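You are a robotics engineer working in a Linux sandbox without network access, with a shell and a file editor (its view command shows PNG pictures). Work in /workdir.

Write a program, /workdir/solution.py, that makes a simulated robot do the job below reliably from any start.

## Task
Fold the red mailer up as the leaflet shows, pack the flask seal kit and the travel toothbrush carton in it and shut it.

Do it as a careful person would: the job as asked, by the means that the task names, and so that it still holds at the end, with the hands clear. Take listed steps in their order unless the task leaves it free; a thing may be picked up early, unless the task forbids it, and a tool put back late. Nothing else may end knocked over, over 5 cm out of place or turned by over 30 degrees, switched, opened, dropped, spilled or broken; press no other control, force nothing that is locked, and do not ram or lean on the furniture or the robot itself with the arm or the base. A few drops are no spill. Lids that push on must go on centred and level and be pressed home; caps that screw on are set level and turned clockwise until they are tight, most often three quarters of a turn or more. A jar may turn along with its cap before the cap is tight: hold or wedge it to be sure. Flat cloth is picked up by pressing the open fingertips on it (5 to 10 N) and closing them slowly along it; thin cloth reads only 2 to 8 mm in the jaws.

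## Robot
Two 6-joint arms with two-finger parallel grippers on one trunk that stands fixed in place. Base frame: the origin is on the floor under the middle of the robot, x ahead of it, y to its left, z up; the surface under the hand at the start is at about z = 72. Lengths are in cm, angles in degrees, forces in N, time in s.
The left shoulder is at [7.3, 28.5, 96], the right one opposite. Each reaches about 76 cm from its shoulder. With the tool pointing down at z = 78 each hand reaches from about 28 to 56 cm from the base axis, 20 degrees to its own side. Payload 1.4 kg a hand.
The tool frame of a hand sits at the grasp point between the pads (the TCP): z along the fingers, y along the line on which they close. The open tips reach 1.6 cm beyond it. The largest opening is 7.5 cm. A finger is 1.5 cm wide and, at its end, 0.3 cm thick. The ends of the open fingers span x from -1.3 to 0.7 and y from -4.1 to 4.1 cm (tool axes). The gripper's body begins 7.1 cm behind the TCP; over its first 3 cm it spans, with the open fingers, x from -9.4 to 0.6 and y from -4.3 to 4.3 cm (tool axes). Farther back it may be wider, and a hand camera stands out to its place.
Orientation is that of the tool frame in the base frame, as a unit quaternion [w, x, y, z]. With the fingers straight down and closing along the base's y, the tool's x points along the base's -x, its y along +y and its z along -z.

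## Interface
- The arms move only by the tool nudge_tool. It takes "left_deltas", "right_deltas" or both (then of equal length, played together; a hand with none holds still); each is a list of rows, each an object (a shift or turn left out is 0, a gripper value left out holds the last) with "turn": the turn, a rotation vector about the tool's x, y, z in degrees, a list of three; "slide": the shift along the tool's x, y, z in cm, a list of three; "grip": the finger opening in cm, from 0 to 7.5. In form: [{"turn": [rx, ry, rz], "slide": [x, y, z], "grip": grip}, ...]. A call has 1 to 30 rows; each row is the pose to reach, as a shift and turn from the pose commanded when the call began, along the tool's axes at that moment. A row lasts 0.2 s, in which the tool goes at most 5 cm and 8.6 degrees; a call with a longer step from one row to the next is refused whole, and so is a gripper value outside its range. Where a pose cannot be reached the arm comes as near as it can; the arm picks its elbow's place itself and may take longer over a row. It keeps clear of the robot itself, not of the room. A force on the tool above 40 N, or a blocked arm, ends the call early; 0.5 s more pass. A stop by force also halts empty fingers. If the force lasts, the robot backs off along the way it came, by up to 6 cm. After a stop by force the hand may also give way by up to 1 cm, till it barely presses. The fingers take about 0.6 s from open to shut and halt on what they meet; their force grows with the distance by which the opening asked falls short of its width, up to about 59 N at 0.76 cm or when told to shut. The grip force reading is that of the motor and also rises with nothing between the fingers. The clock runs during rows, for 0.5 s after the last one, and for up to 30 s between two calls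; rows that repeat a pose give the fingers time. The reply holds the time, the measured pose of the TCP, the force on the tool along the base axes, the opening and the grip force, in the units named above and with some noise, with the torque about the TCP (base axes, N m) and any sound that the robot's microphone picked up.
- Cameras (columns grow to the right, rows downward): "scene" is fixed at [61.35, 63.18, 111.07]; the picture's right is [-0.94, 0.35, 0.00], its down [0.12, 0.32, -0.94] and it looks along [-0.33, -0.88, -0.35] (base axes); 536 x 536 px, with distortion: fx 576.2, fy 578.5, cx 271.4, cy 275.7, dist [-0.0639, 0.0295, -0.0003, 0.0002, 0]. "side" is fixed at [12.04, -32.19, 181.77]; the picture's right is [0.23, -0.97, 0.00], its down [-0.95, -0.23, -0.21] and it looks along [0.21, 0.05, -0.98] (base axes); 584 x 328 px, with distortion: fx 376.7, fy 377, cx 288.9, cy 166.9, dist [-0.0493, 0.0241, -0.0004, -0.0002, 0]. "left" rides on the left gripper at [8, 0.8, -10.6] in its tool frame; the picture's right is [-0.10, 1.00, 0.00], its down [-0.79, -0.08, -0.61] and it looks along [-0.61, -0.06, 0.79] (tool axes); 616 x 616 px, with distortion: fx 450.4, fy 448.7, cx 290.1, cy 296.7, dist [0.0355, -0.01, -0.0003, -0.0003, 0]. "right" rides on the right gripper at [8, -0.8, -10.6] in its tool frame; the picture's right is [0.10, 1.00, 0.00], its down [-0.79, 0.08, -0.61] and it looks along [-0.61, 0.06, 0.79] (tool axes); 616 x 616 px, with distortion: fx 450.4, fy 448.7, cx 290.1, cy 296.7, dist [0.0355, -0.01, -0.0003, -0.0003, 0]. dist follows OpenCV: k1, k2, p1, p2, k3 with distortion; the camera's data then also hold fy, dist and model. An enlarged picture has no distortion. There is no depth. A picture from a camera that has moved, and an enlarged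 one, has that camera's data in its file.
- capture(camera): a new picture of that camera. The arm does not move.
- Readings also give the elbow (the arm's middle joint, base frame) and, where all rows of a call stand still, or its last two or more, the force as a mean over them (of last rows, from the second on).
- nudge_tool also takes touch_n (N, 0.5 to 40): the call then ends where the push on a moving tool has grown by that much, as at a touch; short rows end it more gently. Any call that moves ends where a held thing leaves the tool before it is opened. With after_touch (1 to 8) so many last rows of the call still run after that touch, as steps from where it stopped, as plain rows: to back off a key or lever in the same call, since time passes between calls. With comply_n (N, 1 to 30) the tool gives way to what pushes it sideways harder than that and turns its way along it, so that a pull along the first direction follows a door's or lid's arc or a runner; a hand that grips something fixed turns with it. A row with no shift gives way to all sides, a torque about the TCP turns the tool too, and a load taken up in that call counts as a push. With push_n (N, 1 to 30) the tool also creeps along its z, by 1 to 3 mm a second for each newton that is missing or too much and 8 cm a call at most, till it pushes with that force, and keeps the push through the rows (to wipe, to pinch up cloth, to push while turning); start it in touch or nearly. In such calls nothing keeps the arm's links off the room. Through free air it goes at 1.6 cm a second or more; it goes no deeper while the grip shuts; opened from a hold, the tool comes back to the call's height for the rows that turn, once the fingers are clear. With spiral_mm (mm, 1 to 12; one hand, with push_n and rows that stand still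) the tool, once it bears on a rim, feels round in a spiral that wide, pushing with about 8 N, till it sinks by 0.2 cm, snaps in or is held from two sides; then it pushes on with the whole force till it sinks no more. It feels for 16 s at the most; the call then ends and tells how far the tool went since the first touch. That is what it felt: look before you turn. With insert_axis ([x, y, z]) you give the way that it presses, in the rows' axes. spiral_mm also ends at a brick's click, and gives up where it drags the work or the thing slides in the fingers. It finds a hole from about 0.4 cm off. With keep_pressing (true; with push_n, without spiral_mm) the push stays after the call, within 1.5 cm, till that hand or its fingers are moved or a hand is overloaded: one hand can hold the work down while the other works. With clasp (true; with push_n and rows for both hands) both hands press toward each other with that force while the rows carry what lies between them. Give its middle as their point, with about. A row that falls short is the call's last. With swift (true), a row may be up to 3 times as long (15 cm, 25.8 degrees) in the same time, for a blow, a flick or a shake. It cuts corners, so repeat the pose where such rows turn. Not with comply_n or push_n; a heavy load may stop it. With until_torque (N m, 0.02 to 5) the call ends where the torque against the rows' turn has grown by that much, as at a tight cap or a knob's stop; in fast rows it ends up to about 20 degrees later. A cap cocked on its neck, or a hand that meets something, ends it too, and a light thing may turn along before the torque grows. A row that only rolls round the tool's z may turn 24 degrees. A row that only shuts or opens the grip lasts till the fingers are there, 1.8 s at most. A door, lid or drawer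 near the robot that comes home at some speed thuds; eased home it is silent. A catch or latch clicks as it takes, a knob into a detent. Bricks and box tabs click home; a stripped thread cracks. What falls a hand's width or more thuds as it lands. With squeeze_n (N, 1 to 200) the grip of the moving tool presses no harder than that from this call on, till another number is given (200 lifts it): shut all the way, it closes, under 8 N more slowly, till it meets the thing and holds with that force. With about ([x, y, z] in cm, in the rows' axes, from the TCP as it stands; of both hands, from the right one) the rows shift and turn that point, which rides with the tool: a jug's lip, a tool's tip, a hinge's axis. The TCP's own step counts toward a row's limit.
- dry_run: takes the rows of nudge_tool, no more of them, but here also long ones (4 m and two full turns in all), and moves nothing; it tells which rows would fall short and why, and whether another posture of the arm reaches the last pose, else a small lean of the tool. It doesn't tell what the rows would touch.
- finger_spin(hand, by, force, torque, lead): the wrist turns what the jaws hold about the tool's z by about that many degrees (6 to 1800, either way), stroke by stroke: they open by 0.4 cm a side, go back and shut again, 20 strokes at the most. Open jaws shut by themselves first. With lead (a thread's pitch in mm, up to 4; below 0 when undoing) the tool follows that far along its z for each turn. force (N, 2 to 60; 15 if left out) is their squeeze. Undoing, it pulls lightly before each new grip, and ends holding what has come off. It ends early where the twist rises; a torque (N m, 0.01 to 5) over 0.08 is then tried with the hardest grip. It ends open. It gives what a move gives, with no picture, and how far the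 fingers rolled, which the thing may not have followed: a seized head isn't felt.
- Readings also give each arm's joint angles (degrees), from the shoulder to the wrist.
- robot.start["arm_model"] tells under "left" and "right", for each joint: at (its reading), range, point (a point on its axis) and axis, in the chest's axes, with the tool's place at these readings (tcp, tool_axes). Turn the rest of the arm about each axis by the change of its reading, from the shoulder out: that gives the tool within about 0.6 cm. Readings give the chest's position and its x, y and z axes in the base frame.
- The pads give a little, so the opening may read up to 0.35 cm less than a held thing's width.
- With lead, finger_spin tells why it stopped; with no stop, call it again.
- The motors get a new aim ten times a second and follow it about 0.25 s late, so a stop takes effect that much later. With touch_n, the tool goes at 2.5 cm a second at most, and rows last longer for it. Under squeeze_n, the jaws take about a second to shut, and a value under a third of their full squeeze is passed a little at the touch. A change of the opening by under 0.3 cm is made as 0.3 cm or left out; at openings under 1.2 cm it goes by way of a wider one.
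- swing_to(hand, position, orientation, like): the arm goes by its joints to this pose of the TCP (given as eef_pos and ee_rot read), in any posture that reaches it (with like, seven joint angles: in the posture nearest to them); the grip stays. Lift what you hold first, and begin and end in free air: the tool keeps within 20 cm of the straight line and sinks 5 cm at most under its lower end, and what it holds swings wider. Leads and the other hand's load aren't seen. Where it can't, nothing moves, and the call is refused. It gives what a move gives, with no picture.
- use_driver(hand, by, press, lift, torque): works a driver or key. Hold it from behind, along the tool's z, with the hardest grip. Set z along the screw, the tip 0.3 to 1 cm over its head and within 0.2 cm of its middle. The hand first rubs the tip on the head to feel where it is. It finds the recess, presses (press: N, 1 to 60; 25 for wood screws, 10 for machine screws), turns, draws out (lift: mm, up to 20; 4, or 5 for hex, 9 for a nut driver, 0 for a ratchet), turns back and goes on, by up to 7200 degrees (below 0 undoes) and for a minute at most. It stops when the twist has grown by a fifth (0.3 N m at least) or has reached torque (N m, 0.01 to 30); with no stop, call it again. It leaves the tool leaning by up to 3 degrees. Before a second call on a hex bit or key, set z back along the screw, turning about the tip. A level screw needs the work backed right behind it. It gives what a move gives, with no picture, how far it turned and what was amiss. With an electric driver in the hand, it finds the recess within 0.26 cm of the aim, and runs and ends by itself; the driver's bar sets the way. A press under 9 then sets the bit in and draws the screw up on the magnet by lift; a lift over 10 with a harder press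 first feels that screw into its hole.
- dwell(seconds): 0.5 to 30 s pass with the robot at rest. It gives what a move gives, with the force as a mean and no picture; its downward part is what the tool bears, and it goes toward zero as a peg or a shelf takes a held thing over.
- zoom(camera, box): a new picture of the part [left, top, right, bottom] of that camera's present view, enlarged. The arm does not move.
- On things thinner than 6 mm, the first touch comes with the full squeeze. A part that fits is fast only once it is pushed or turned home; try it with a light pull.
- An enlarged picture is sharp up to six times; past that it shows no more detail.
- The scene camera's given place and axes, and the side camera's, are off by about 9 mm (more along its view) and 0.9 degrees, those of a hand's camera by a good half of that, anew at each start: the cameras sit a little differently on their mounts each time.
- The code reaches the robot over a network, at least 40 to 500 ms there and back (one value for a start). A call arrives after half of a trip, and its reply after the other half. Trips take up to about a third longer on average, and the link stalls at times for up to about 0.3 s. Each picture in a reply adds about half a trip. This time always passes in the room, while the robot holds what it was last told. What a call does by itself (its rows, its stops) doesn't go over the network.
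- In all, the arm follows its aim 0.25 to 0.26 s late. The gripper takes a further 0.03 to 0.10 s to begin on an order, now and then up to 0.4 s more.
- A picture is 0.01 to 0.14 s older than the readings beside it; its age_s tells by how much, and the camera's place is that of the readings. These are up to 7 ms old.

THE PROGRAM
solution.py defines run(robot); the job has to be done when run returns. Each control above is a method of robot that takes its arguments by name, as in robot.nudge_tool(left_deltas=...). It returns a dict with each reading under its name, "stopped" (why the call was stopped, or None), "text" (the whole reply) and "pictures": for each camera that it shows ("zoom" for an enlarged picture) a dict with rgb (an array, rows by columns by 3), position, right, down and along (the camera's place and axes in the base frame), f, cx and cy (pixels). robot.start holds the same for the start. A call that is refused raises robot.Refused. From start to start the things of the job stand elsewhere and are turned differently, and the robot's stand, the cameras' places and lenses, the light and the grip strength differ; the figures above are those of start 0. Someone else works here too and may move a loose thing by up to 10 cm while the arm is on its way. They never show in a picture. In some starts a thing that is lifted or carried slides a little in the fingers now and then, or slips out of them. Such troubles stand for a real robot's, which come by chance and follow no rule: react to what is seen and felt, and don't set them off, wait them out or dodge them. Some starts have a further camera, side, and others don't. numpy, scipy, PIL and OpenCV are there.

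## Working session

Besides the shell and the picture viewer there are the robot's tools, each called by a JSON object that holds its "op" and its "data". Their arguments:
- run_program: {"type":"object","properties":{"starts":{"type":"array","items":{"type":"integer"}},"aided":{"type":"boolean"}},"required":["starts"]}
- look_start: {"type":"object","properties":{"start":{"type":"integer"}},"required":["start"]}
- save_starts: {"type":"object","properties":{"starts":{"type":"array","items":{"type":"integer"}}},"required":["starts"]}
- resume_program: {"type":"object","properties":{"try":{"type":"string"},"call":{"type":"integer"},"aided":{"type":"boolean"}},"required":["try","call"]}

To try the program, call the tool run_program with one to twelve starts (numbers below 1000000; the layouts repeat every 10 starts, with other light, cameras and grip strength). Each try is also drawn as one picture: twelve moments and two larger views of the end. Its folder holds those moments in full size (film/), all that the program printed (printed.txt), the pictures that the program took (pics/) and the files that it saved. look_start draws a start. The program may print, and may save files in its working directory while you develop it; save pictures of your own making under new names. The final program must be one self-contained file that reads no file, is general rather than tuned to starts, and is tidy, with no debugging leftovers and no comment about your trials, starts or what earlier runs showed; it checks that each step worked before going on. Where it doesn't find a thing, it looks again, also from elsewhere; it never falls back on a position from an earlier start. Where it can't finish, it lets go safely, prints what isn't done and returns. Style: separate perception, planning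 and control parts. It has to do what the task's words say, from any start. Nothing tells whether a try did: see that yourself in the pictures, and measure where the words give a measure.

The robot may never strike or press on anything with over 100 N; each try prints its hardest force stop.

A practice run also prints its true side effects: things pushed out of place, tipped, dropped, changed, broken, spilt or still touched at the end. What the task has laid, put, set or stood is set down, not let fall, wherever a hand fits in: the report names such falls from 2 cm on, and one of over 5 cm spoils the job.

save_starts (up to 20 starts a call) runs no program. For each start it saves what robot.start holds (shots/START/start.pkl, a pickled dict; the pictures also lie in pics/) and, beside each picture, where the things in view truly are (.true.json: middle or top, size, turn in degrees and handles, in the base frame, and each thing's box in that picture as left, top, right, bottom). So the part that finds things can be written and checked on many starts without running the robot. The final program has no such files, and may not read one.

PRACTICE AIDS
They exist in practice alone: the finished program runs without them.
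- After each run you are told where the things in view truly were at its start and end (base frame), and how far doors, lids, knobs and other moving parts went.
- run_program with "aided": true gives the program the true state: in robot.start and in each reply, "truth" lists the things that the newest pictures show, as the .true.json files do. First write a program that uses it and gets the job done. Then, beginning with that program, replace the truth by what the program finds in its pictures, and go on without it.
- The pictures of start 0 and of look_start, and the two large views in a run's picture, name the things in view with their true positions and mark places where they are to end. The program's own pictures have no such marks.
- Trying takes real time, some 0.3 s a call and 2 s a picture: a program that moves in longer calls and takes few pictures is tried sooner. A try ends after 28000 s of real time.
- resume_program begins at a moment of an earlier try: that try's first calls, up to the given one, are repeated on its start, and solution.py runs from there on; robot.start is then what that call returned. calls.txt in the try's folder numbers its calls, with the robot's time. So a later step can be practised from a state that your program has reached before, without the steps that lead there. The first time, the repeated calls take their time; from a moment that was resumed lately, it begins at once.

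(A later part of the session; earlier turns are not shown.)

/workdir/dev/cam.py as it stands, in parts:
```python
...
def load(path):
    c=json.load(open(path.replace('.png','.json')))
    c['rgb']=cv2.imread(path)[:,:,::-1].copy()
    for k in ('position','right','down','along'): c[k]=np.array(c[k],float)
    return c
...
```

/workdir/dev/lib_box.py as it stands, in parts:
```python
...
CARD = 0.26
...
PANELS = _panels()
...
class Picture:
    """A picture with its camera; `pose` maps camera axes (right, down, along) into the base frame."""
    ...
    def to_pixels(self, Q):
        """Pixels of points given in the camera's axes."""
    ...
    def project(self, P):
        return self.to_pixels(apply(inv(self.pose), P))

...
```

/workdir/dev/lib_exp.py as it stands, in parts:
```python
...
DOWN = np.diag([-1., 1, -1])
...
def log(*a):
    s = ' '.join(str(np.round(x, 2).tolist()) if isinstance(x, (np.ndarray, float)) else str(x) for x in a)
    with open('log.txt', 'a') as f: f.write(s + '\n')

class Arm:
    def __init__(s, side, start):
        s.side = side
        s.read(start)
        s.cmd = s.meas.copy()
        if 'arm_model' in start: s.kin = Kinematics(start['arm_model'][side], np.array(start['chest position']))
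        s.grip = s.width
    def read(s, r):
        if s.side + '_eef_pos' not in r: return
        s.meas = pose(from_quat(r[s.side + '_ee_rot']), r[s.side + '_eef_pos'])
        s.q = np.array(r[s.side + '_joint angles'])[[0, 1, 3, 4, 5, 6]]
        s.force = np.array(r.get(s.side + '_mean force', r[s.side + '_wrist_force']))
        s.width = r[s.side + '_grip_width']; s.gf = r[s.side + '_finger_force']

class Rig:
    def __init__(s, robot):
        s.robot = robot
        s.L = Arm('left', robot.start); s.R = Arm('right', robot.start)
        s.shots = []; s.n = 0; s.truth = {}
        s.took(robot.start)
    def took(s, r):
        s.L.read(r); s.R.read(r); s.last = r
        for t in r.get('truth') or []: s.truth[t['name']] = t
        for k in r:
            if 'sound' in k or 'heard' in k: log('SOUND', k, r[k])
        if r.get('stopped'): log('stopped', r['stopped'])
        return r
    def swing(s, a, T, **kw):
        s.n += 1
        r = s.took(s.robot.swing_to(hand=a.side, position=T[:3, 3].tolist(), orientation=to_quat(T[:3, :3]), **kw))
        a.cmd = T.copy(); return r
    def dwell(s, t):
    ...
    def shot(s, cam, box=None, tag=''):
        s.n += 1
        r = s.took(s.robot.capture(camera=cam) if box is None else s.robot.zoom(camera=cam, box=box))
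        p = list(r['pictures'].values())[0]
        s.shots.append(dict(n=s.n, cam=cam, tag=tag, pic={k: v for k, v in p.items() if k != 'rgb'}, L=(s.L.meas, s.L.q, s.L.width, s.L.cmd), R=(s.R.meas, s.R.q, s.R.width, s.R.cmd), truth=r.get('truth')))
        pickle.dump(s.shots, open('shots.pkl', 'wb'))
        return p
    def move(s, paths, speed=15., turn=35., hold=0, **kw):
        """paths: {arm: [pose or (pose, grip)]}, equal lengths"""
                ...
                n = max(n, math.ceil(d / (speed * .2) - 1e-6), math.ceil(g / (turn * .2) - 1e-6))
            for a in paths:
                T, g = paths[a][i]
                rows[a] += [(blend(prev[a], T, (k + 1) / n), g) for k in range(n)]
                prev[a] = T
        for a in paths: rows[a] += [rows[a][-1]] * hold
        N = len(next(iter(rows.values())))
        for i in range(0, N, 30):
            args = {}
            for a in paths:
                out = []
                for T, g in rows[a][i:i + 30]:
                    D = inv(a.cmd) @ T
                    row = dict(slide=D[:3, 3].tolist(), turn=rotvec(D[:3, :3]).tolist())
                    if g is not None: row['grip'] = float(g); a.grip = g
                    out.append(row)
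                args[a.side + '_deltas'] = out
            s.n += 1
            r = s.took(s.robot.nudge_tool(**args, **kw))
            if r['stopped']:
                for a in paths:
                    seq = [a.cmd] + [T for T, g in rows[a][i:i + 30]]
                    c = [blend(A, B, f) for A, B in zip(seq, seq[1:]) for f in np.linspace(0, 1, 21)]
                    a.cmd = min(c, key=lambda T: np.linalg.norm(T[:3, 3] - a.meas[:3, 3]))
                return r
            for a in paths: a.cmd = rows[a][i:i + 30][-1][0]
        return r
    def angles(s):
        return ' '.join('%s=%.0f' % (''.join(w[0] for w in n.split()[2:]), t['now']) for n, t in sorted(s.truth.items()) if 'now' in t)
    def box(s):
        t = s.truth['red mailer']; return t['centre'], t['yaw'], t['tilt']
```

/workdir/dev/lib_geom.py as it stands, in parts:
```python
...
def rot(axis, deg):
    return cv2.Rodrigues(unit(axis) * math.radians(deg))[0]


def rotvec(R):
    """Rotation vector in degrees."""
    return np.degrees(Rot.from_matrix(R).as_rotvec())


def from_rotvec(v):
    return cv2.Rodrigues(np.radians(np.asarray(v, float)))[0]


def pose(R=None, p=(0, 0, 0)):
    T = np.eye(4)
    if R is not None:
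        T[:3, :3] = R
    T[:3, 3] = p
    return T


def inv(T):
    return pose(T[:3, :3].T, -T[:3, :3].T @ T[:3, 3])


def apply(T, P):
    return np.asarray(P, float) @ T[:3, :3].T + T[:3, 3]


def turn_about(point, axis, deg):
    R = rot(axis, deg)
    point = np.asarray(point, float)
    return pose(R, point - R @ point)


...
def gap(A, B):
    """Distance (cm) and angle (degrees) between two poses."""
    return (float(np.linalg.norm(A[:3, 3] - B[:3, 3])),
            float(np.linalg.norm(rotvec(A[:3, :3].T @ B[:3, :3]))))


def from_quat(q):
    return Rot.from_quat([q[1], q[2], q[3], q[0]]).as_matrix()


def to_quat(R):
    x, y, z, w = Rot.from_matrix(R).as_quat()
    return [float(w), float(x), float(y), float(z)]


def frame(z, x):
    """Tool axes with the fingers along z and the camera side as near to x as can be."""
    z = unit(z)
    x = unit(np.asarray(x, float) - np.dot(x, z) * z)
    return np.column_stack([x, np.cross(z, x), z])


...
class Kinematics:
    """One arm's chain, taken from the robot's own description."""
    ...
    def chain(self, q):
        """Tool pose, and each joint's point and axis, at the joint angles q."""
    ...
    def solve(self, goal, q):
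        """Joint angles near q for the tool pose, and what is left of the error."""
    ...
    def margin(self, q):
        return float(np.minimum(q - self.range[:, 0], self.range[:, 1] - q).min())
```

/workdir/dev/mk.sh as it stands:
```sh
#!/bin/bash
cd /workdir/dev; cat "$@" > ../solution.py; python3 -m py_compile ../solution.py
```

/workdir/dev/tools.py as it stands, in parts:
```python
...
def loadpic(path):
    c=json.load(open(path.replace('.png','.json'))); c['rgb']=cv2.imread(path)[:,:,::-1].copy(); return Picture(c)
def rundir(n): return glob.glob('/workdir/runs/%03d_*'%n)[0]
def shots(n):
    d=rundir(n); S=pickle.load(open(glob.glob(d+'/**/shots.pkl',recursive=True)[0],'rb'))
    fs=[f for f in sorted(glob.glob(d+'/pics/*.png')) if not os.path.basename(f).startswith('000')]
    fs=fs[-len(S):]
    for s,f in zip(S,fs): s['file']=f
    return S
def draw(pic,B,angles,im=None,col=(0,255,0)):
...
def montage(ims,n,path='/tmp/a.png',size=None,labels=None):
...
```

View /tmp/a.png

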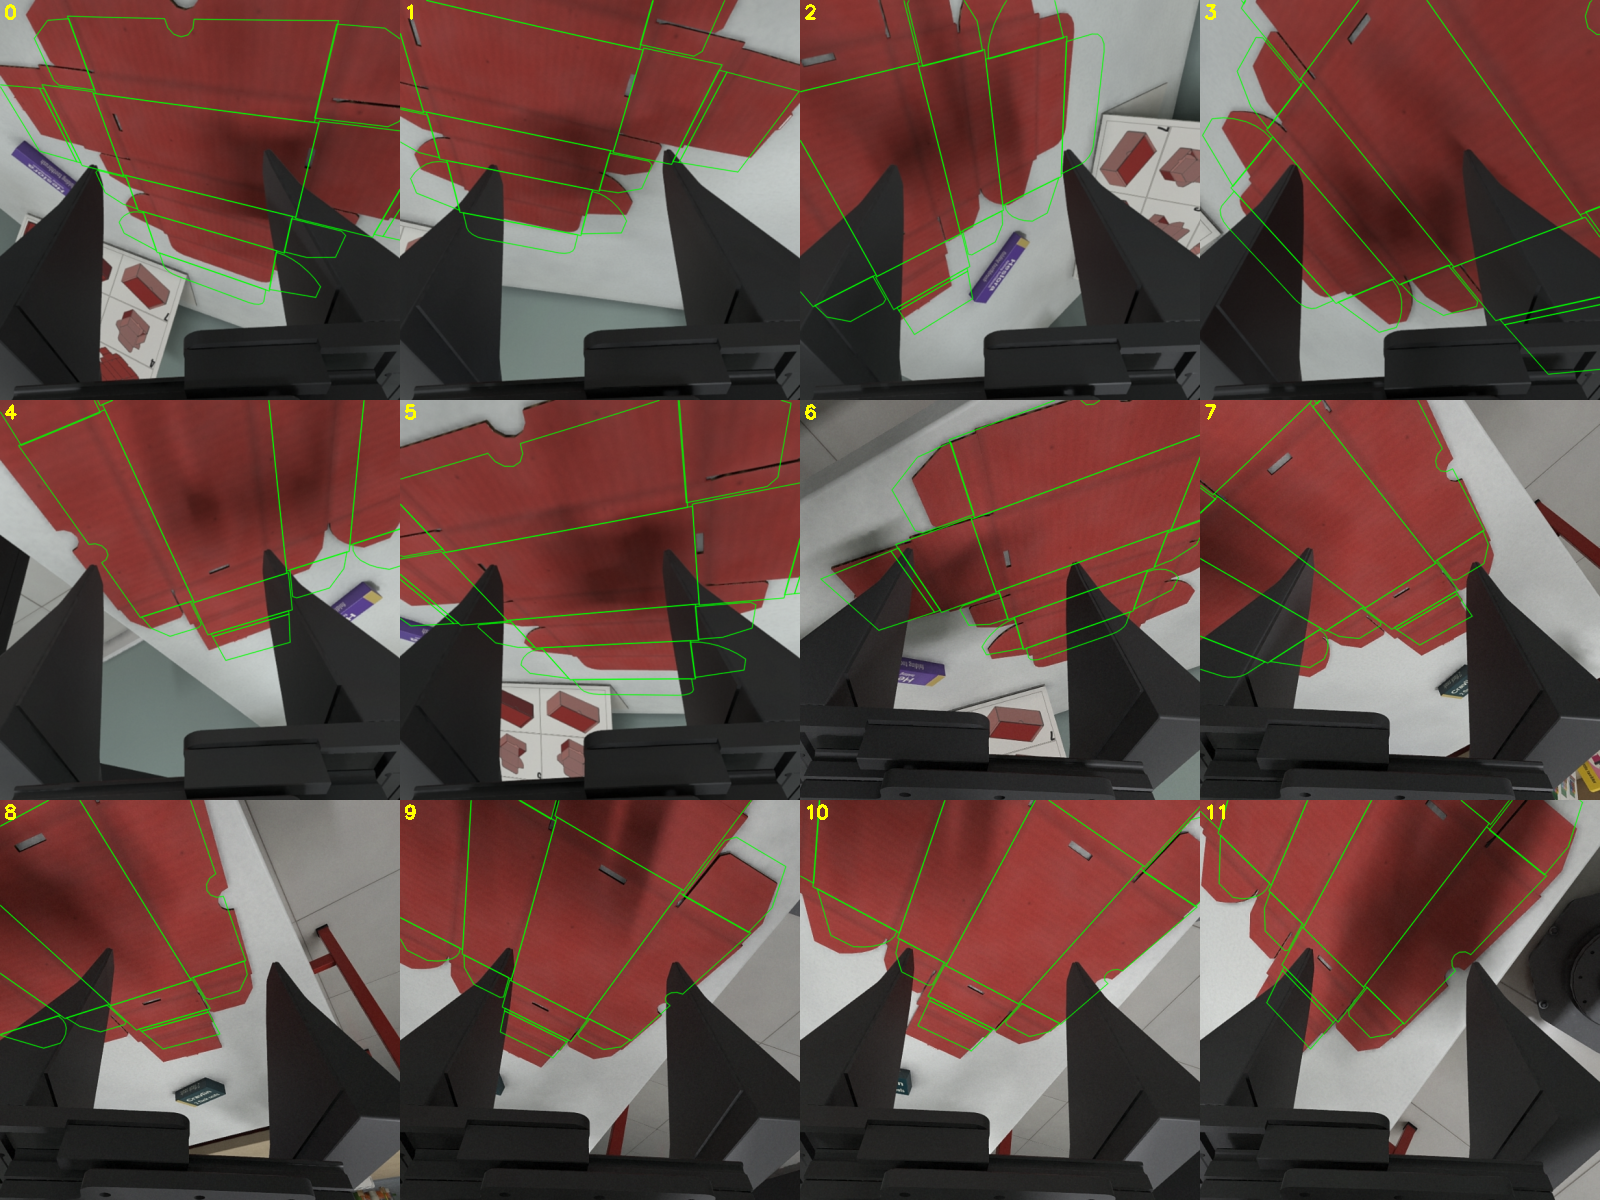

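```bash
cd /workdir; cat > dev/lib_fit0.py <<'E'

def _samples(step=0.35):
    out = {}
    for name, (_, _, _, outline) in PANELS.items():
        o = np.array(outline, float)
        P, N = [], []
        loops = [o]
        if name == 'base':
            loops += [np.array([(s * 9.2 + du, dv) for du, dv in ((-.245, -1.08), (-.245, 1.08), (.245, 1.08), (.245, -1.08))]) for s in (1, -1)]
        for loop in loops:
            for a, b in zip(loop, np.roll(loop, -1, 0)):
                length = np.linalg.norm(b - a)
                n = max(1, int(length / step))
                for t in (np.arange(n) + .5) / n:
                    P.append(a + t * (b - a)); N.append((b - a) / length)
        out[name] = np.array(P), np.array(N)
    return out
SAMPLES = _samples()

def prepare(pic):
    f = cv2.GaussianBlur(pic.rgb.astype(np.float32), (0, 0), 0.8)
    total = f.sum(2) + 12
    pic.share = f[..., 0] / total
    pic.red = f[..., 0] - 0.55 * (f[..., 1] + f[..., 2])
    dark = ((total < 230) & (pic.share < 0.45)).astype(np.uint8)
    pic.dark = cv2.dilate(cv2.morphologyEx(dark, cv2.MORPH_OPEN, np.ones((9, 9), np.uint8)), np.ones((9, 9), np.uint8))

def sample(img, px):
    px = px.astype(np.float32)
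    return cv2.remap(img, px[..., 0], px[..., 1], cv2.INTER_LINEAR, borderMode=cv2.BORDER_REPLICATE)

def flat_points():
    P, D = [], []
    for name, (p, d) in SAMPLES.items():
        for a, t in zip(p, d):
            o = a + 0.12 * np.array([t[1], -t[0]])
            slot = abs(abs(o[0]) - 9.2) < .245 and abs(o[1]) < 1.08
            o2 = a + 0.42 * np.array([t[1], -t[0]])
            if slot or all(cv2.pointPolygonTest(np.array(v[3], np.float32), tuple(x), False) < 0 for v in PANELS.values() for x in (o, o2)):
                P.append([*a, CARD]); D.append([*t, 0])
    return np.array(P), np.array(D)
FP, FD = flat_points()

def fit_flat(pic, B, ranges=(60, 60, 40, 30, 20, 12, 8, 5, 4, 3)):
    prepare(pic)
    P = apply(B, FP); O = apply(B, FP + 0.05 * FD)
    T0 = pic.pose.copy(); x = np.zeros(6)
    def cam(x): return T0 @ pose(from_rotvec(x[3:]), x[:3])
    for R in ranges:
        pic.pose = cam(x)
        px = pic.project(P); t = pic.project(O) - px; t /= np.linalg.norm(t, axis=1)[:, None] + 1e-9
        n = np.c_[-t[:, 1], t[:, 0]]
        ok = (px > 4).all(1) & (px < [pic.w - 5, pic.h - 5]).all(1)
        k = np.arange(-R - 2, R + 3)
        line = px[ok, None] + k[None, :, None] * n[ok, None]
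        red = sample(pic.red, line); share = sample(pic.share, line); dark = sample(pic.dark, line)
        g = (red[:, 1:-3] - red[:, 3:-1])
        good = (share[:, :-4] > .47) & (share[:, 4:] < .5) & (dark[:, 2:-2] == 0) & (g > 8)
        good[:, 1:-1] &= (g[:, 1:-1] >= g[:, :-2]) & (g[:, 1:-1] >= g[:, 2:]); good[:, 0] = good[:, -1] = False
        cost = np.where(good, np.abs(k[2:-2]), 1e9); j = cost.argmin(1); i = np.arange(len(j)); has = good[i, j]
        i, j = i[has], j[has]
        sub = 0.5 * (g[i, j - 1] - g[i, j + 1]) / (g[i, j - 1] - 2 * g[i, j] + g[i, j + 1] - 1e-6)
        idx = np.flatnonzero(ok)[i]; tgt = px[idx] + (k[2:-2][j] + sub)[:, None] * n[idx]
        def res(x): return ((pic.to_pixels(apply(inv(cam(x)), P[idx])) - tgt) * n[idx]).sum(1)
        for it in range(4):
            r = res(x); J = np.array([(res(x + 1e-3 * e) - r) / 1e-3 for e in np.eye(6)]).T
            s = max(0.5, R / 4); w = 1 / (1 + (r / s) ** 2) / (s * s * 4)
            W = np.diag(1 / np.array([1.2] * 3 + [4.] * 3) ** 2)
            H = J.T @ (J * w[:, None]) + W
            x = x - np.linalg.solve(H, J.T @ (w * r) + W @ x)
    pic.pose = cam(x); r = res(x)
    return len(r), np.median(np.abs(r)), np.sqrt(np.diag(np.linalg.inv(H)))
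E
cat > dev/a1.py <<'E'
exec(open('/workdir/dev/tools.py').read()); exec(open('/workdir/dev/lib_fit0.py').read())
S=shots(4)
B=pose(rot([0,0,1],-102.4),[45.6,6.1,72])
ims=[];out=[]
for s in S:
    p=loadpic(s['file']); n,m,sd=fit_flat(p,B); ims.append(draw(p,B,{}))
    T,q,_,_=s[s['cam'][0].upper()]
    M=inv(T)@p.given; Tt=p.pose@inv(M)
    print(s['cam'][0],n,'%.2f'%m,np.round(q),'dp',Tt[:3,3]-T[:3,3],'dr',np.round(rotvec(Tt[:3,:3]@T[:3,:3].T),1),'sd %.2f %.2f'%(sd[:3].max(),sd[3:].max()))
    out.append((s['cam'],q,T,M,p.pose,n,m,sd))
pickle.dump(out,open('/tmp/cal4.pkl','wb'))
E
python3 dev/a1.py
```

```text
l 249 0.16 [ 16.  29. 105.  35.  66.   7.] dp [ 0.51 -0.8  -0.22] dr [-1.5 -5.2  0.8] sd 0.06 0.09
l 255 0.22 [19. 31. 88. 50. 86. 22.] dp [ 0.66 -0.42 -0.23] dr [-2.  -5.   0.9] sd 0.06 0.09
l 208 0.10 [ 31.  24. 107.  18. 100. -76.] dp [-0.21 -1.57  0.8 ] dr [-3.6 -4.8  0.3] sd 0.09 0.14
l 193 0.18 [20. 43. 92. 32. 70. 61.] dp [ 0.04 -0.36 -0.25] dr [-1.9 -4.6  0.5] sd 0.07 0.12
l 166 0.11 [ 30.  32.  93.  48.  84. -84.] dp [-0.33 -1.83 -0.08] dr [-3.4 -4.6  0.9] sd 0.13 0.23
l 189 0.09 [ 24.  31. 108.  28.  82.   1.] dp [ 0.62 -1.06 -0.07] dr [-2.3 -5.   0.7] sd 0.05 0.09
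l 261 0.11 [ 24.  23. 127.   4.  70.  60.] dp [ 0.16 -0.42  0.27] dr [-2.2 -4.4  0.5] sd 0.05 0.08
l 261 0.16 [ 32.  30. 112.  18.  71.  36.] dp [ 0.32 -0.89  0.04] dr [-2.6 -4.2  0.8] sd 0.05 0.10
l 270 0.09 [ 42.  25. 105.  25.  94.  90.] dp [-0.24 -0.69  0.29] dr [-3.6 -3.2  0.5] sd 0.06 0.09
l 125 0.10 [ 12.  39. 100.  39.  60.  64.] dp [-0.12  0.02 -0.61] dr [-1.2 -4.7  0.8] sd 0.09 0.21
l 296 0.16 [ 26.  18. 133.  -7.  70.  84.] dp [-0.27 -0.4   0.63] dr [-2.4 -4.1  0.1] sd 0.05 0.08
l 285 0.14 [ 31.  17. 135.  -9.  78.  75.] dp [-0.05 -0.44  0.75] dr [-2.8 -3.9  0.3] sd 0.06 0.08
l 108 0.12 [21. 60. 52. 72. 88. 76.] dp [-0.15 -0.04 -0.68] dr [-2.1 -4.4  1.1] sd 0.23 0.46
l 173 0.12 [ 44.  33. 121.  -2. 115. -70.] dp [-0.35 -1.67  0.35] dr [-4.4 -4.1  0.2] sd 0.13 0.21
l 233 0.16 [  2.  29. 117.  12.  56.  49.] dp [0.13 0.12 0.2 ] dr [-0.6 -5.   0.3] sd 0.07 0.12
l 295 0.16 [ 31.  17. 126.  14.  86.  85.] dp [-0.04 -0.42  0.39] dr [-3.  -3.9  0.5] sd 0.06 0.08
l 240 0.12 [ 39.  25. 130. -12. 119. -82.] dp [-0.44 -1.44  0.73] dr [-4.3 -4.5 -0.1] sd 0.06 0.10
l 272 0.16 [ 25.  24. 118.  19.  70.  66.] dp [-0.01 -0.5   0.04] dr [-2.2 -4.3  0.3] sd 0.05 0.09
l 80 0.16 [ 45.  55.  67.  59. 117. -77.] dp [-0.72 -1.41 -1.12] dr [-4.5 -4.   0.8] sd 0.11 0.24
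l 240 0.12 [36. 40. 70. 71. 97. 89.] dp [-0.28 -0.6  -0.53] dr [-3.2 -3.9  0.9] sd 0.06 0.09
l 203 0.24 [34. 48. 66. 69. 77.  9.] dp [ 0.07 -1.32 -1.11] dr [-2.5 -4.5  0.9] sd 0.11 0.21
l 252 0.14 [ 37.  24. 118.  17.  92.  69.] dp [ 0.19 -0.65  0.21] dr [-3.2 -3.7  0.7] sd 0.05 0.08
r 251 0.15 [ 42.  22. 116.  23.  97.  74.] dp [ 0.38 -1.22 -0.73] dr [-2.4  1.6  1.9] sd 0.05 0.10
r 199 0.12 [39. 51. 56. 66. 78.  3.] dp [ 0.67 -0.6  -0.45] dr [-1.4  1.4  1.9] sd 0.12 0.17
r 183 0.16 [47. 42. 76. 49. 83. -2.] dp [ 0.77 -0.68 -0.58] dr [-2.1  1.4  1.9] sd 0.09 0.15
r 204 0.11 [ 42.  32.  94.  34.  92. -54.] dp [ 0.43 -0.23 -0.65] dr [-2.1  1.9  2.1] sd 0.07 0.11
r 218 0.15 [ 41.  56.  40.  72.  91. -59.] dp [ 0.32 -0.18 -0.64] dr [-1.8  2.1  2. ] sd 0.11 0.16
r 219 0.13 [ 66.  50.  63.  61. 122. -42.] dp [ 0.85 -0.35 -0.75] dr [-3.7  1.8  1.7] sd 0.13 0.22
r 142 0.18 [28. 55. 60. 59. 83. 60.] dp [ 0.34 -1.17 -0.48] dr [-1.1  1.6  1.6] sd 0.09 0.18
r 240 0.21 [45. 47. 69. 50. 83. 57.] dp [ 0.6  -1.11 -0.78] dr [-2.2  1.3  1.9] sd 0.08 0.12
r 121 0.15 [37. 44. 92. 30. 70. 87.] dp [ 0.34 -1.1  -0.88] dr [-1.9  1.1  1.6] sd 0.09 0.18
r 123 0.14 [34. 67. 45. 78. 69. 62.] dp [ 0.44 -0.89 -0.42] dr [-0.7  1.   1.5] sd 0.25 0.61
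r 130 0.12 [39. 60. 44. 81. 66. 80.] dp [ 0.38 -0.94 -0.6 ] dr [-1.2  1.1  1.6] sd 0.17 0.30
r 248 0.15 [ 41.  27. 106.  18.  72.  67.] dp [ 0.72 -1.03 -1.08] dr [-2.3  0.7  1.4] sd 0.10 0.15
r 273 0.20 [ 44.  33.  90.  53. 103.  49.] dp [ 0.68 -1.19 -0.28] dr [-2.   2.1  1.6] sd 0.05 0.08
r 113 0.21 [ 45.  44.  81.  54. 100. -65.] dp [ 0.53 -0.38 -0.52] dr [-1.9  2.5  1.6] sd 0.15 0.32
r 135 0.20 [50. 52. 66. 54. 84. 93.] dp [ 0.64 -1.49 -0.83] dr [-2.3  1.4  1.7] sd 0.12 0.26
r 131 0.14 [32. 48. 77. 39. 90. 88.] dp [ 0.21 -1.33 -0.86] dr [-1.9  1.8  1.7] sd 0.07 0.14
r 214 0.13 [ 57.  35.  91.  44. 110. -28.] dp [ 0.82 -0.51 -0.55] dr [-2.9  1.9  1.8] sd 0.07 0.13
r 153 0.14 [35. 59. 59. 62. 66. 73.] dp [ 0.49 -1.06 -0.61] dr [-1.   1.   1.4] sd 0.08 0.14
r 212 0.25 [39. 50. 69. 46. 77. 51.] dp [ 0.62 -1.1  -0.74] dr [-1.9  1.2  1.6] sd 0.07 0.12
r 144 0.11 [41. 42. 89. 19. 85. 90.] dp [ 0.53 -1.3  -1.27] dr [-2.8  1.1  1.6] sd 0.07 0.13
r 173 0.12 [ 25.  37. 111.  -3.  78.  88.] dp [ 0.29 -1.03 -1.21] dr [-2.1  1.3  1.4] sd 0.05 0.11
r 156 0.21 [ 61.  70.  30.  80. 108.   1.] dp [ 1.07 -0.84 -0.55] dr [-2.8  2.   1.7] sd 0.10 0.17
```

```bash
cd /workdir; cat > dev/a2.py <<'E'
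exec(open('/workdir/dev/tools.py').read())
from scipy.optimize import least_squares
st=pickle.load(open('shots/4/start.pkl','rb'))
out=pickle.load(open('/tmp/cal4.pkl','rb'))
for side in ('left','right'):
    K=Kinematics(st['arm_model'][side],np.array(st['chest position']))
    D=[o for o in out if o[0]==side and o[7][:3].max()<0.14]
    print(side,'fk vs reading',np.max([gap(K.chain(o[1])[0],o[2]) for o in D],0), 'mount',D[0][3][:3,3])
    def torque(q):
        T,pts,ax=K.chain(q)
        ms=[(1.5,(pts[1]+pts[2])/2,1),(1.0,(pts[2]+pts[3])/2,2),(0.4,pts[4],3),(1.0,apply(T,[-4.3,0,-10]),5)]
        return np.array([sum(m*np.cross(p-pts[i],[0,0,-.0981])@ax[i] for m,p,l in ms if l>=i) for i in range(6)])
    TQ=[torque(o[1]) for o in D]
    for mode in (0,1,2,3):
        def res(x,raw=False):
            r=[]
            for o,tq in zip(D,TQ):
                q=o[1]; dq=x[:6].copy()
                if mode>=1: dq=dq+x[12:18]*tq
                if mode>=3: dq=dq+x[24:30]*np.tanh(tq/0.05)
                T=K.chain(q+dq)[0]@inv(K.chain(q)[0])@o[2]
                if mode>=2: T=turn_about(K.point[0],[0,0,1],0)@pose(from_rotvec(x[18:21]),x[21:24]+K.point[0]-from_rotvec(x[18:21])@K.point[0])@T
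                C=T@o[3]@pose(from_rotvec(x[9:12]),x[6:9])
                E=o[4]@inv(o[3]); C=C@inv(o[3])
                r.append(np.r_[C[:3,3]-E[:3,3],0.3*rotvec(C[:3,:3]@E[:3,:3].T)])
            return np.array(r) if raw else np.r_[np.ravel(r),0.02*x[:6],0.1*x[6:]]
        s=least_squares(res,np.zeros(30)); r=res(s.x,True)
        print(mode,'rms',np.sqrt((r**2).mean(0))/[1,1,1,.3,.3,.3],'dq',s.x[:6],'mount',s.x[6:12],'sag',s.x[12:18],'base',s.x[18:24],'bl',s.x[24:])
E
python3 dev/a2.py
```

```text
left fk vs reading [0.08 0.16] mount [  7.97   0.79 -10.59]
0 rms [0.31 0.31 0.23 0.29 0.47 0.31] dq [ 1.2  -2.97  5.07 -7.13 -0.07  1.69] mount [ 0.25  0.12  0.69 -0.43  0.19  0.11] sag [0. 0. 0. 0. 0. 0.] base [0. 0. 0. 0. 0. 0.] bl [0. 0. 0. 0. 0. 0.]
1 rms [0.18 0.25 0.17 0.56 0.52 0.34] dq [ 1.21 -4.7   4.62 -6.66 -0.11  1.71] mount [ 0.26  0.11  0.74 -0.26  0.21  0.11] sag [ 0.    0.17  0.15 -0.84  1.61  0.03] base [0. 0. 0. 0. 0. 0.] bl [0. 0. 0. 0. 0. 0.]
2 rms [0.05 0.06 0.03 0.07 0.08 0.12] dq [-0.16 -0.8   0.34 -5.21 -1.06  0.8 ] mount [ 0.24 -0.01  1.03 -0.06  0.44  0.22] sag [ 0.    0.08 -0.    0.15  0.23  0.03] base [ 0.37 -0.82  0.01 -2.1   0.16 -0.08] bl [0. 0. 0. 0. 0. 0.]
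3 rms [0.05 0.06 0.03 0.06 0.08 0.11] dq [-0.17 -0.7   0.32 -5.01 -1.06  0.8 ] mount [ 0.25 -0.02  1.04 -0.06  0.44  0.21] sag [-0.    0.08 -0.    0.18  0.1   0.02] base [ 0.34 -0.85  0.01 -2.11  0.16 -0.06] bl [-0.   -0.03  0.01 -0.22  0.04  0.34]
right fk vs reading [0.1  0.18] mount [  7.89  -0.75 -10.54]
0 rms [0.13 0.14 0.1  0.29 0.23 0.14] dq [-1.    1.41 -1.8   2.86 -0.33 -3.01] mount [-0.1   0.18  0.56 -0.15 -0.24  0.01] sag [0. 0. 0. 0. 0. 0.] base [0. 0. 0. 0. 0. 0.] bl [0. 0. 0. 0. 0. 0.]
1 rms [0.1  0.14 0.09 0.32 0.19 0.14] dq [-1.    1.98 -2.56  2.71 -0.29 -2.98] mount [-0.11  0.15  0.58 -0.14 -0.16  0.02] sag [-0.   -0.05  0.12  0.64 -0.04 -0.04] base [0. 0. 0. 0. 0. 0.] bl [0. 0. 0. 0. 0. 0.]
2 rms [0.05 0.04 0.03 0.11 0.07 0.11] dq [-0.5   0.37 -0.39  2.43 -0.8  -2.25] mount [-0.2   0.15  0.52 -0.3   0.07  0.02] sag [-0.    0.02  0.06  0.38  0.4  -0.02] base [-0.36 -0.69 -0.02  0.79  0.12 -0.12] bl [0. 0. 0. 0. 0. 0.]
3 rms [0.05 0.04 0.03 0.09 0.07 0.1 ] dq [-0.47  0.34 -0.32  2.29 -0.81 -2.22] mount [-0.21  0.14  0.54 -0.27  0.08  0.02] sag [-0.    0.02  0.05  0.42 -0.09 -0.02] base [-0.38 -0.7  -0.02  0.81  0.1  -0.1 ] bl [ 0.    0.01 -0.01  0.1   0.14 -0.34]
```

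```bash
cd /workdir; python3 - <<'E'
s=open('dev/lib_exp.py').read()
s=s.replace('''        s.side = side
        s.read(start)
        s.cmd = s.meas.copy()
        if 'arm_model' in start: s.kin = Kinematics(start['arm_model'][side], np.array(start['chest position']))
        s.grip = s.width
''','''        s.side = side
        s.kin = Kinematics(MODEL[side], np.array([0,0,96.]))
        s.cal = np.array(CAL[side])
        s.read(start)
        s.cmd = s.meas.copy()
        s.grip = s.width
    def torque(s, q):
        T,pts,ax=s.kin.chain(q)
        ms=[(1.5,(pts[1]+pts[2])/2,1),(1.0,(pts[2]+pts[3])/2,2),(0.4,pts[4],3),(1.0,apply(T,[-4.3,0,-10]),5)]
        return np.array([sum(m*np.cross(p-pts[i],[0,0,-.0981])@ax[i] for m,p,l in ms if l>=i) for i in range(6)])
    def base(s):
        x=s.cal; R=from_rotvec(x[18:21]); return pose(R,x[21:24]+s.kin.point[0]-R@s.kin.point[0])
    def to_true(s, T, q):
        dq=s.cal[:6]+s.cal[12:18]*s.torque(q)
        return s.base()@s.kin.chain(q+dq)[0]@inv(s.kin.chain(q)[0])@T
    def to_read(s, T, q):
        qt,e=s.kin.solve(inv(s.base())@T,q)
        q=qt-s.cal[:6]-s.cal[12:18]*s.torque(qt)
        if e>0.1 or s.kin.margin(q)<0: log('UNREACHABLE',s.side,e,q)
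        return s.kin.chain(q)[0]@inv(s.kin.chain(qt)[0])@inv(s.base())@T,q
''')
s=s.replace('''        s.meas = pose(from_quat(r[s.side + '_ee_rot']), r[s.side + '_eef_pos'])
        s.q = np.array(r[s.side + '_joint angles'])[[0, 1, 3, 4, 5, 6]]
''','''        s.raw = pose(from_quat(r[s.side + '_ee_rot']), r[s.side + '_eef_pos'])
        s.q = np.array(r[s.side + '_joint angles'])[[0, 1, 3, 4, 5, 6]]
        s.meas = s.to_true(s.raw, s.q)
        if not hasattr(s,'rcmd'): s.rcmd = s.raw.copy()
''')
s=s.replace('''        r = s.took(s.robot.swing_to(hand=a.side, position=T[:3, 3].tolist(), orientation=to_quat(T[:3, :3]), **kw))
        a.cmd = T.copy(); return r''','''        C, q = a.to_read(T, [0,40,70,60,90,0])
        r = s.took(s.robot.swing_to(hand=a.side, position=C[:3, 3].tolist(), orientation=to_quat(C[:3, :3]), like=[float(x) for x in np.insert(q,2,0)]))
        a.cmd = T.copy(); a.rcmd = C; return r''')
s=s.replace('''            args = {}
''','''            args = {}; last = {}
''')
s=s.replace('''                out = []
                for T, g in rows[a][i:i + 30]:
                    D = inv(a.cmd) @ T
''','''                out = []; q = a.q
                for T, g in rows[a][i:i + 30]:
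                    last[a], q = a.to_read(T, q)
                    D = inv(a.rcmd) @ last[a]
''')
s=s.replace('''a.meas[:3, 3]))
                return r
            for a in paths: a.cmd = rows[a][i:i + 30][-1][0]''','''a.meas[:3, 3]))
                    a.rcmd = a.to_read(a.cmd, a.q)[0]
                return r
            for a in paths: a.cmd = rows[a][i:i + 30][-1][0]; a.rcmd = last[a]''')
s+='''
    def look(s, cam, P, half, tag=''):
        pic = Picture(dict(CAMS[cam], rgb=np.zeros(CAMS[cam]['shape'])))
        c = pic.project(np.array(P, float)); r = half * pic.f[0] / np.linalg.norm(pic.pose[:3, 3] - P)
        a = pic.w / pic.h; ry = min(r, pic.h / 2 - 1); rx = ry * a
        c = np.clip(c, [rx, ry], [pic.w - rx, pic.h - ry])
        return s.shot(cam, [float(x) for x in (c[0] - rx, c[1] - ry, c[0] + rx, c[1] + ry)], tag)

def tool(B, z, x, point, target):
    """tool pose: fingers along z, camera toward x (box axes), tool point at the target (box coordinates)"""
    R = frame(z, x)
    return B @ pose(R, np.asarray(target, float) - R @ np.asarray(point, float))
def sind(a): return math.sin(math.radians(a))
def cosd(a): return math.cos(math.radians(a))
'''
open('dev/lib_exp.py','w').write(s)
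import pickle,numpy as np
st=pickle.load(open('shots/4/start.pkl','rb'))
cams={k:dict({a:(b.tolist() if hasattr(b,'tolist') else b) for a,b in v.items() if a!='rgb'},shape=v['rgb'].shape) for k,v in st['pictures'].items()}
open('dev/s4.py','w').write('\nMODEL=%r\nCAMS=%r\n'%(st['arm_model'],cams))
E
cat >> dev/a2.py <<'E'
        if mode==2: open('/workdir/dev/s4.py','a').write("CAL=globals().get('CAL',{}); CAL[%r]=%r\n"%(side,np.round(s.x,4).tolist()))
E
python3 dev/a2.py >/dev/null
cat > dev/e2.py <<'E'
def run(robot):
    g=Rig(robot); L,R=g.L,g.R
    B=pose(rot([0,0,1],-102.4),[45.6,6.1,72])
    # gripper shape
    P=np.array([38,20,82.])
    for yaw,gr in ((0,7.5),(90,7.5),(90,0)):
        g.swing(L,pose(rot([0,0,1],yaw-3)@DOWN,P)); g.move({L:[(L.cmd,gr)]},hold=3)
        g.look('scene',P+[2,0,8],13); g.look('scene',P+[0,0,2],6); g.shot('left')
    # hold
    hold=lambda w: tool(B,[-.45,.25,-1],[1,-.5,0],[0,0,1.6],[4,2,w])
    g.swing(R,hold(8)); g.move({R:[(hold(2),0)]},hold=3)
    for w in (1.2,.8,.5,.2,-.1,-.4,-.7):
        g.move({R:[hold(w)]},hold=3)
        log('hold',w,apply(inv(B)@R.meas,[0,0,1.6]),R.force)
    th=25
    tip=[0,3.75,1.6]
    def lift(v,w,th=th): return tool(B,[0,sind(th),-cosd(th)],[-1,0,0],tip,[-5,v,w])
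    T=lift(-12.5,5)
    if apply(T,[0,-3.75,1.6])[2]<apply(T,tip)[2]: tip[1]*=-1
    log('tip',tip)
    g.swing(L,lift(-12.5,5)); g.move({L:[(lift(-12.5,2),7.5)]},hold=3)
    for w in (1.,.6,.3,.1,-.1):
        g.move({L:[lift(-12.5,w)]},hold=3)
        log('down',w,apply(inv(B)@L.meas,tip),L.force)
    C=apply(B,[-5,-10,2])
    g.look('scene',C,7); g.shot('left')
    for v in (-12,-11.6,-11.3,-11,-10.8):
        g.move({L:[lift(v,-.1)]},hold=3)
        log('in',v,apply(inv(B)@L.meas,tip),L.force@B[:3,:3])
    g.look('scene',C,7); g.shot('left'); log(g.angles(),g.box())
    for a in (5,10,20,30,45):
        g.move({L:[lift(-5.15-5.6*cosd(a),5.6*sind(a))]},hold=3)
        g.look('scene',C,7); g.shot('left')
        log('up',a,apply(inv(B)@L.meas,tip),L.force@B[:3,:3],g.angles(),g.box())
E
dev/mk.sh lib_geom.py lib_box.py s4.py lib_exp.py e2.py
```

```text
(no output)
```

{"op": "run_program", "data": {"starts": [4], "aided": true}}

```text
start 4: the program ran to its end; ended at 46 s after 55 calls; force stops 0; side effects: spares mailer is still touched; picture: runs/005_start4/film.png
truly, at the start (base frame, cm): red mailer middle [45.6, 6.1, 72.1], turned -102.0 degrees; flask seal kit middle [56.2, 40.2, 72.9], turned -168.0 degrees; red mailer inside top [46.0, 6.0, 72.3], turned -102.0 degrees; travel toothbrush carton middle [52.6, -21.5, 72.9], turned -156.0 degrees; red mailer right inner wall middle [41.3, -13.3, 72.1], turned to -0.0 degrees (shut 90.0, open 0.0); red mailer right wall top middle [42.0, -10.0, 72.1], turned to -0.0 degrees (shut 90.0, open 0.0); red mailer left inner wall middle [49.9, 25.5, 72.1], turned to -0.0 degrees (shut 90.0, open 0.0)
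truly, at the end (base frame, cm): red mailer middle [45.7, 6.2, 72.1], turned -103.0 degrees; flask seal kit middle [56.2, 40.2, 72.9], turned -168.0 degrees; red mailer inside top [46.1, 6.1, 72.3], turned -103.0 degrees; travel toothbrush carton middle [52.6, -21.5, 72.9], turned -156.0 degrees; red mailer back wall middle [53.9, 4.4, 72.1], turned to 0.0 degrees (shut 90.0, open 0.0); red mailer front wall middle [37.7, 8.0, 72.2], turned to 0.0 degrees (shut 90.0, open 0.0); red mailer right outer wall middle [42.9, -6.5, 72.2], turned to 0.0 degrees (shut 90.0, open 0.0); red mailer left front ear middle [40.3, 19.5, 72.2], turned to 0.0 degrees (shut 90.0, open 0.0); red mailer right back ear middle [51.2, -7.0, 72.2], turned to 0.0 degrees (shut 90.0, open 0.0); red mailer left outer wall middle [48.6, 18.9, 72.1], turned to -0.0 degrees (shut 90.0, open 0.0); red mailer right wall top middle [42.2, -9.9, 72.2], turned to -0.0 degrees (shut 90.0, open 0.0); red mailer right front ear middle [35.2, -3.5, 72.2], turned to 0.0 degrees (shut 90.0, open 0.0); red mailer left wall top middle [49.3, 22.3, 72.1], turned to 0.0 degrees (shut 90.0, open 0.0); red mailer lid middle [61.8, 2.7, 72.1], turned to -0.0 degrees (shut 90.0, open 0.0); red mailer right inner wall middle [41.4, -13.2, 72.2], turned to -0.0 degrees (shut 90.0, open 0.0); red mailer right lid wing middle [59.4, -8.1, 72.2], turned to 0.0 degrees (shut 90.0, open 0.0)
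truly, parts that move: red mailer right inner wall turns from 90 (shut) to 0 (open) degrees: -0 at the start, -0 to -0 on the way, -0 at the end; red mailer right wall top turns from 90 (shut) to 0 (open) degrees: -0 at the start, -0 to -0 on the way, -0 at the end; red mailer left inner wall turns from 90 (shut) to 0 (open) degrees: -0 at the start, -0 to -0 on the way, -0 at the end; red mailer left front ear turns from 90 (shut) to 0 (open) degrees: -0 at the start, -0 to -0 on the way, 0 at the end; red mailer left outer wall turns from 90 (shut) to 0 (open) degrees: -0 at the start, -0 to -0 on the way, -0 at the end; red mailer left wall top turns from 90 (shut) to 0 (open) degrees: -0 at the start, -0 to -0 on the way, 0 at the end; red mailer front wall turns from 90 (shut) to 0 (open) degrees: 0 at the start, 0 to 0 on the way, 0 at the end; red mailer left back ear turns from 90 (shut) to 0 (open) degrees: 0 at the start, 0 to 0 on the way, 0 at the end
```

```bash
cd /workdir; cat runs/005_start4/log.txt | cut -c1-200; cat > dev/v.py <<'E'
exec(open('/workdir/dev/tools.py').read())
# v.py run cols size idx...
n=int(sys.argv[1]); cols=int(sys.argv[2]); sz=int(sys.argv[3])
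fs=[f for f in sorted(glob.glob(rundir(n)+'/pics/*.png')) if not os.path.basename(f).startswith('000')]
idx=eval('np.r_[%s]'%sys.argv[4]) if len(sys.argv)>4 else range(len(fs))
idx=[i for i in idx if i<len(fs)]
ims=[np.clip(255*(cv2.imread(fs[i])[:,:,::-1]/255.)**0.75,0,255).astype(np.uint8) for i in idx]
h=int(sz*max(i.shape[0]/i.shape[1] for i in ims))
montage(ims,cols,size=(sz,min(h,sz)),labels=['%d:%s'%(i,os.path.basename(fs[i])[:-4]) for i in idx]); print(len(fs),'pictures')
E
python3 dev/v.py 5 3 536 0,3,6,1,4,7
```

```text
hold 1.2 [4.01, 1.99, 1.55] [-1.24, -1.16, 1.75]
hold 0.8 [4.01, 2.01, 1.07] [-1.47, -1.0, 1.48]
hold 0.5 [3.98, 1.95, 0.74] [-1.56, -1.83, 1.24]
hold 0.2 [3.99, 1.98, 0.63] [-0.46, -0.78, 2.09]
hold -0.1 [3.99, 2.02, 0.61] [-1.5, -0.91, 3.23]
hold -0.4 [3.91, 2.08, 0.57] [-3.25, -2.32, 3.63]
hold -0.7 [3.71, 2.21, 0.63] [-1.86, -1.48, 3.64]
tip [0, -3.75, 1.6]
down 1.0 [-5.01, -12.52, 1.26] [0.03, -0.11, 1.68]
down 0.6 [-5.04, -12.55, 0.8] [-0.67, 1.01, 1.26]
down 0.3 [-5.01, -12.59, 0.48] [-1.21, 0.31, 1.25]
down 0.1 [-4.99, -12.5, 0.34] [-0.67, 0.59, 1.84]
down -0.1 [-4.98, -12.48, 0.1] [-1.14, 0.49, 2.11]
in -12 [-5.07, -12.44, 0.08] [-0.8, -4.43, 3.31]
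in -11.6 [-4.98, -11.83, 0.08] [-0.64, -2.91, 2.06]
in -11.3 [-4.98, -11.8, 0.08] [0.13, -4.92, 3.74]
in -11 [-5.14, -11.39, 0.06] [-0.61, -3.33, 2.57]
in -10.8 [-5.16, -11.38, 0.06] [-0.29, -3.86, 3.63]
bw=0 fw=0 lbe=0 lfe=0 liw=-0 llw=0 low=0 lwt=0 l=0 rbe=0 rfe=0 riw=-0 rlw=0 row=0 rwt=-0 ([45.7, 6.2, 72.1], -102.0, 0)
up 5 [-5.2, -11.19, 0.18] [0.31, -1.63, -1.05] bw=0 fw=0 lbe=0 lfe=0 liw=-0 llw=0 low=0 lwt=0 l=-0 rbe=0 rfe=0 riw=-0 rlw=0 row=0 rwt=-0 ([45.7, 6.2, 72.1], -103.0, 0)
up 10 [-5.25, -11.05, 0.54] [0.66, -0.35, -2.51] bw=0 fw=0 lbe=0 lfe=0 liw=-0 llw=0 low=0 lwt=0 l=-0 rbe=0 rfe=0 riw=-0 rlw=0 row=0 rwt=-0 ([45.7, 6.2, 72.1], -103.0, 0)
up 20 [-5.13, -10.57, 1.64] [0.52, -0.01, -2.48] bw=0 fw=0 lbe=0 lfe=0 liw=-0 llw=0 low=0 lwt=0 l=-0 rbe=0 rfe=0 riw=-0 rlw=0 row=0 rwt=-0 ([45.7, 6.2, 72.1], -103.0, 0)
up 30 [-5.13, -10.05, 2.47] [0.21, -0.1, -2.25] bw=0 fw=0 lbe=0 lfe=0 liw=-0 llw=0 low=0 lwt=0 l=-0 rbe=0 rfe=0 riw=-0 rlw=0 row=0 rwt=-0 ([45.7, 6.2, 72.1], -103.0, 0)
up 45 [-5.18, -9.17, 3.59] [0.34, -0.93, -2.59] bw=0 fw=0 lbe=0 lfe=0 liw=-0 llw=0 low=0 lwt=0 l=-0 rbe=0 rfe=0 riw=-0 rlw=0 row=0 rwt=-0 ([45.7, 6.2, 72.1], -103.0, 0)
23 pictures
```

View /tmp/a.png

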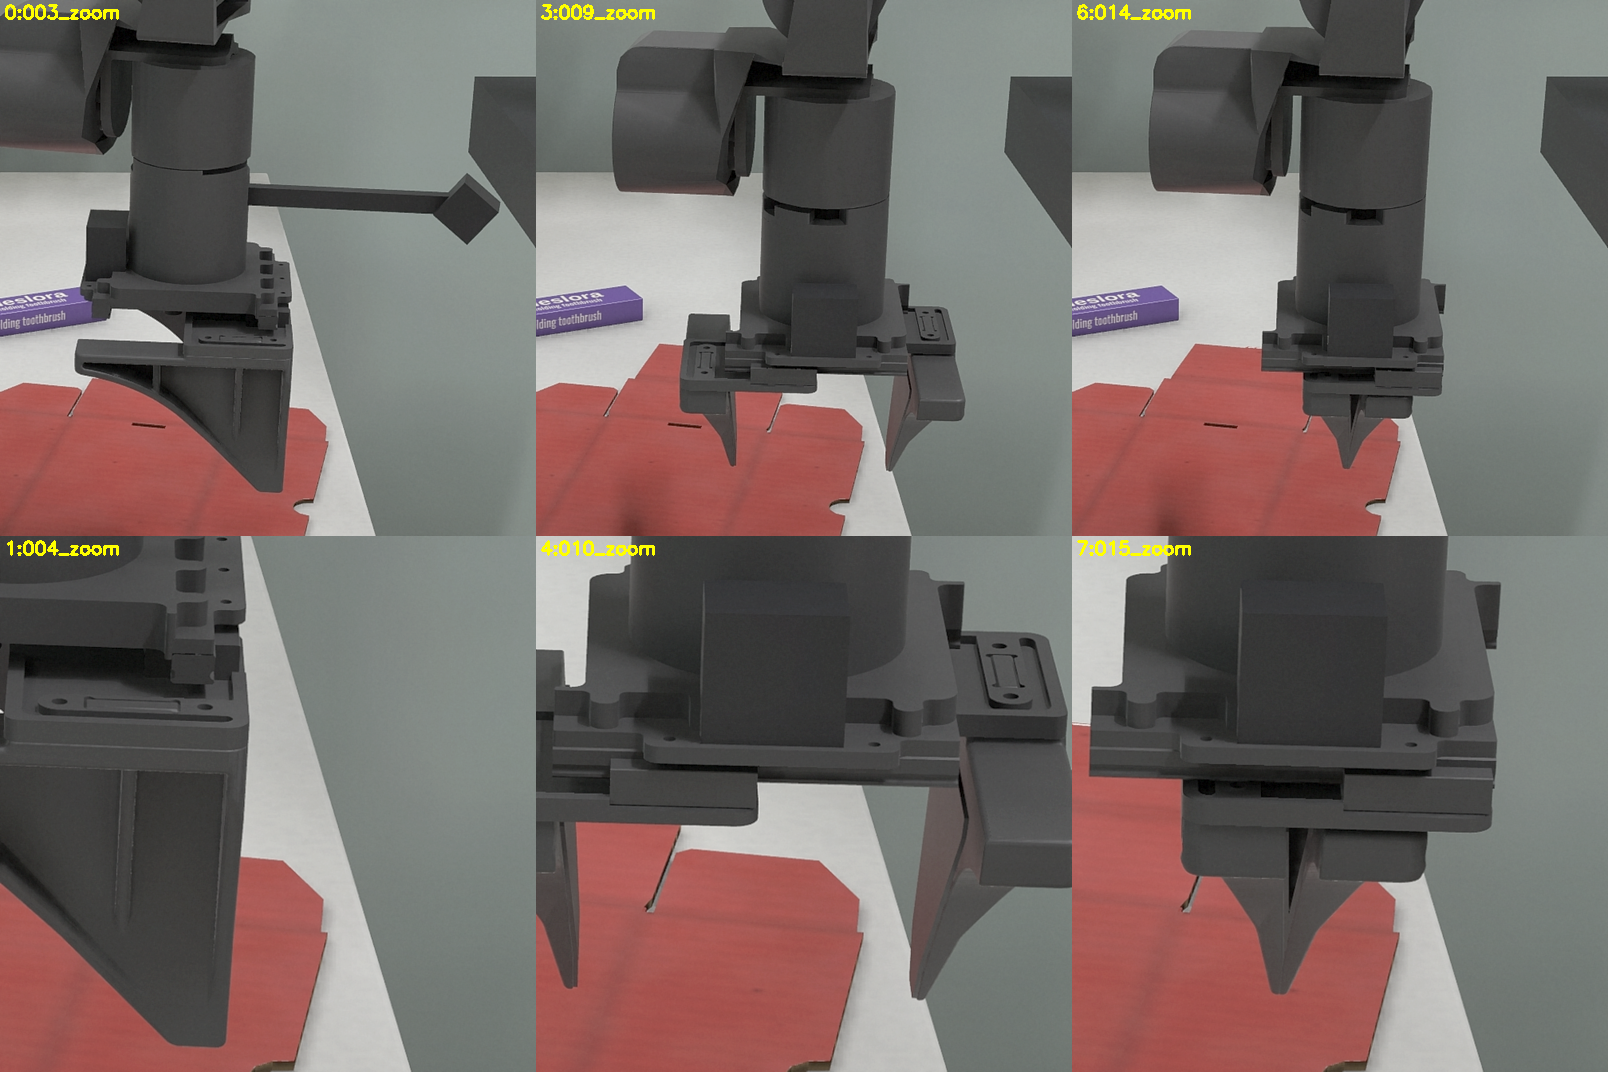

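```bash
cd /workdir; python3 dev/v.py 5 3 450 9,11,13,10,12,14
```

```text
23 pictures
```

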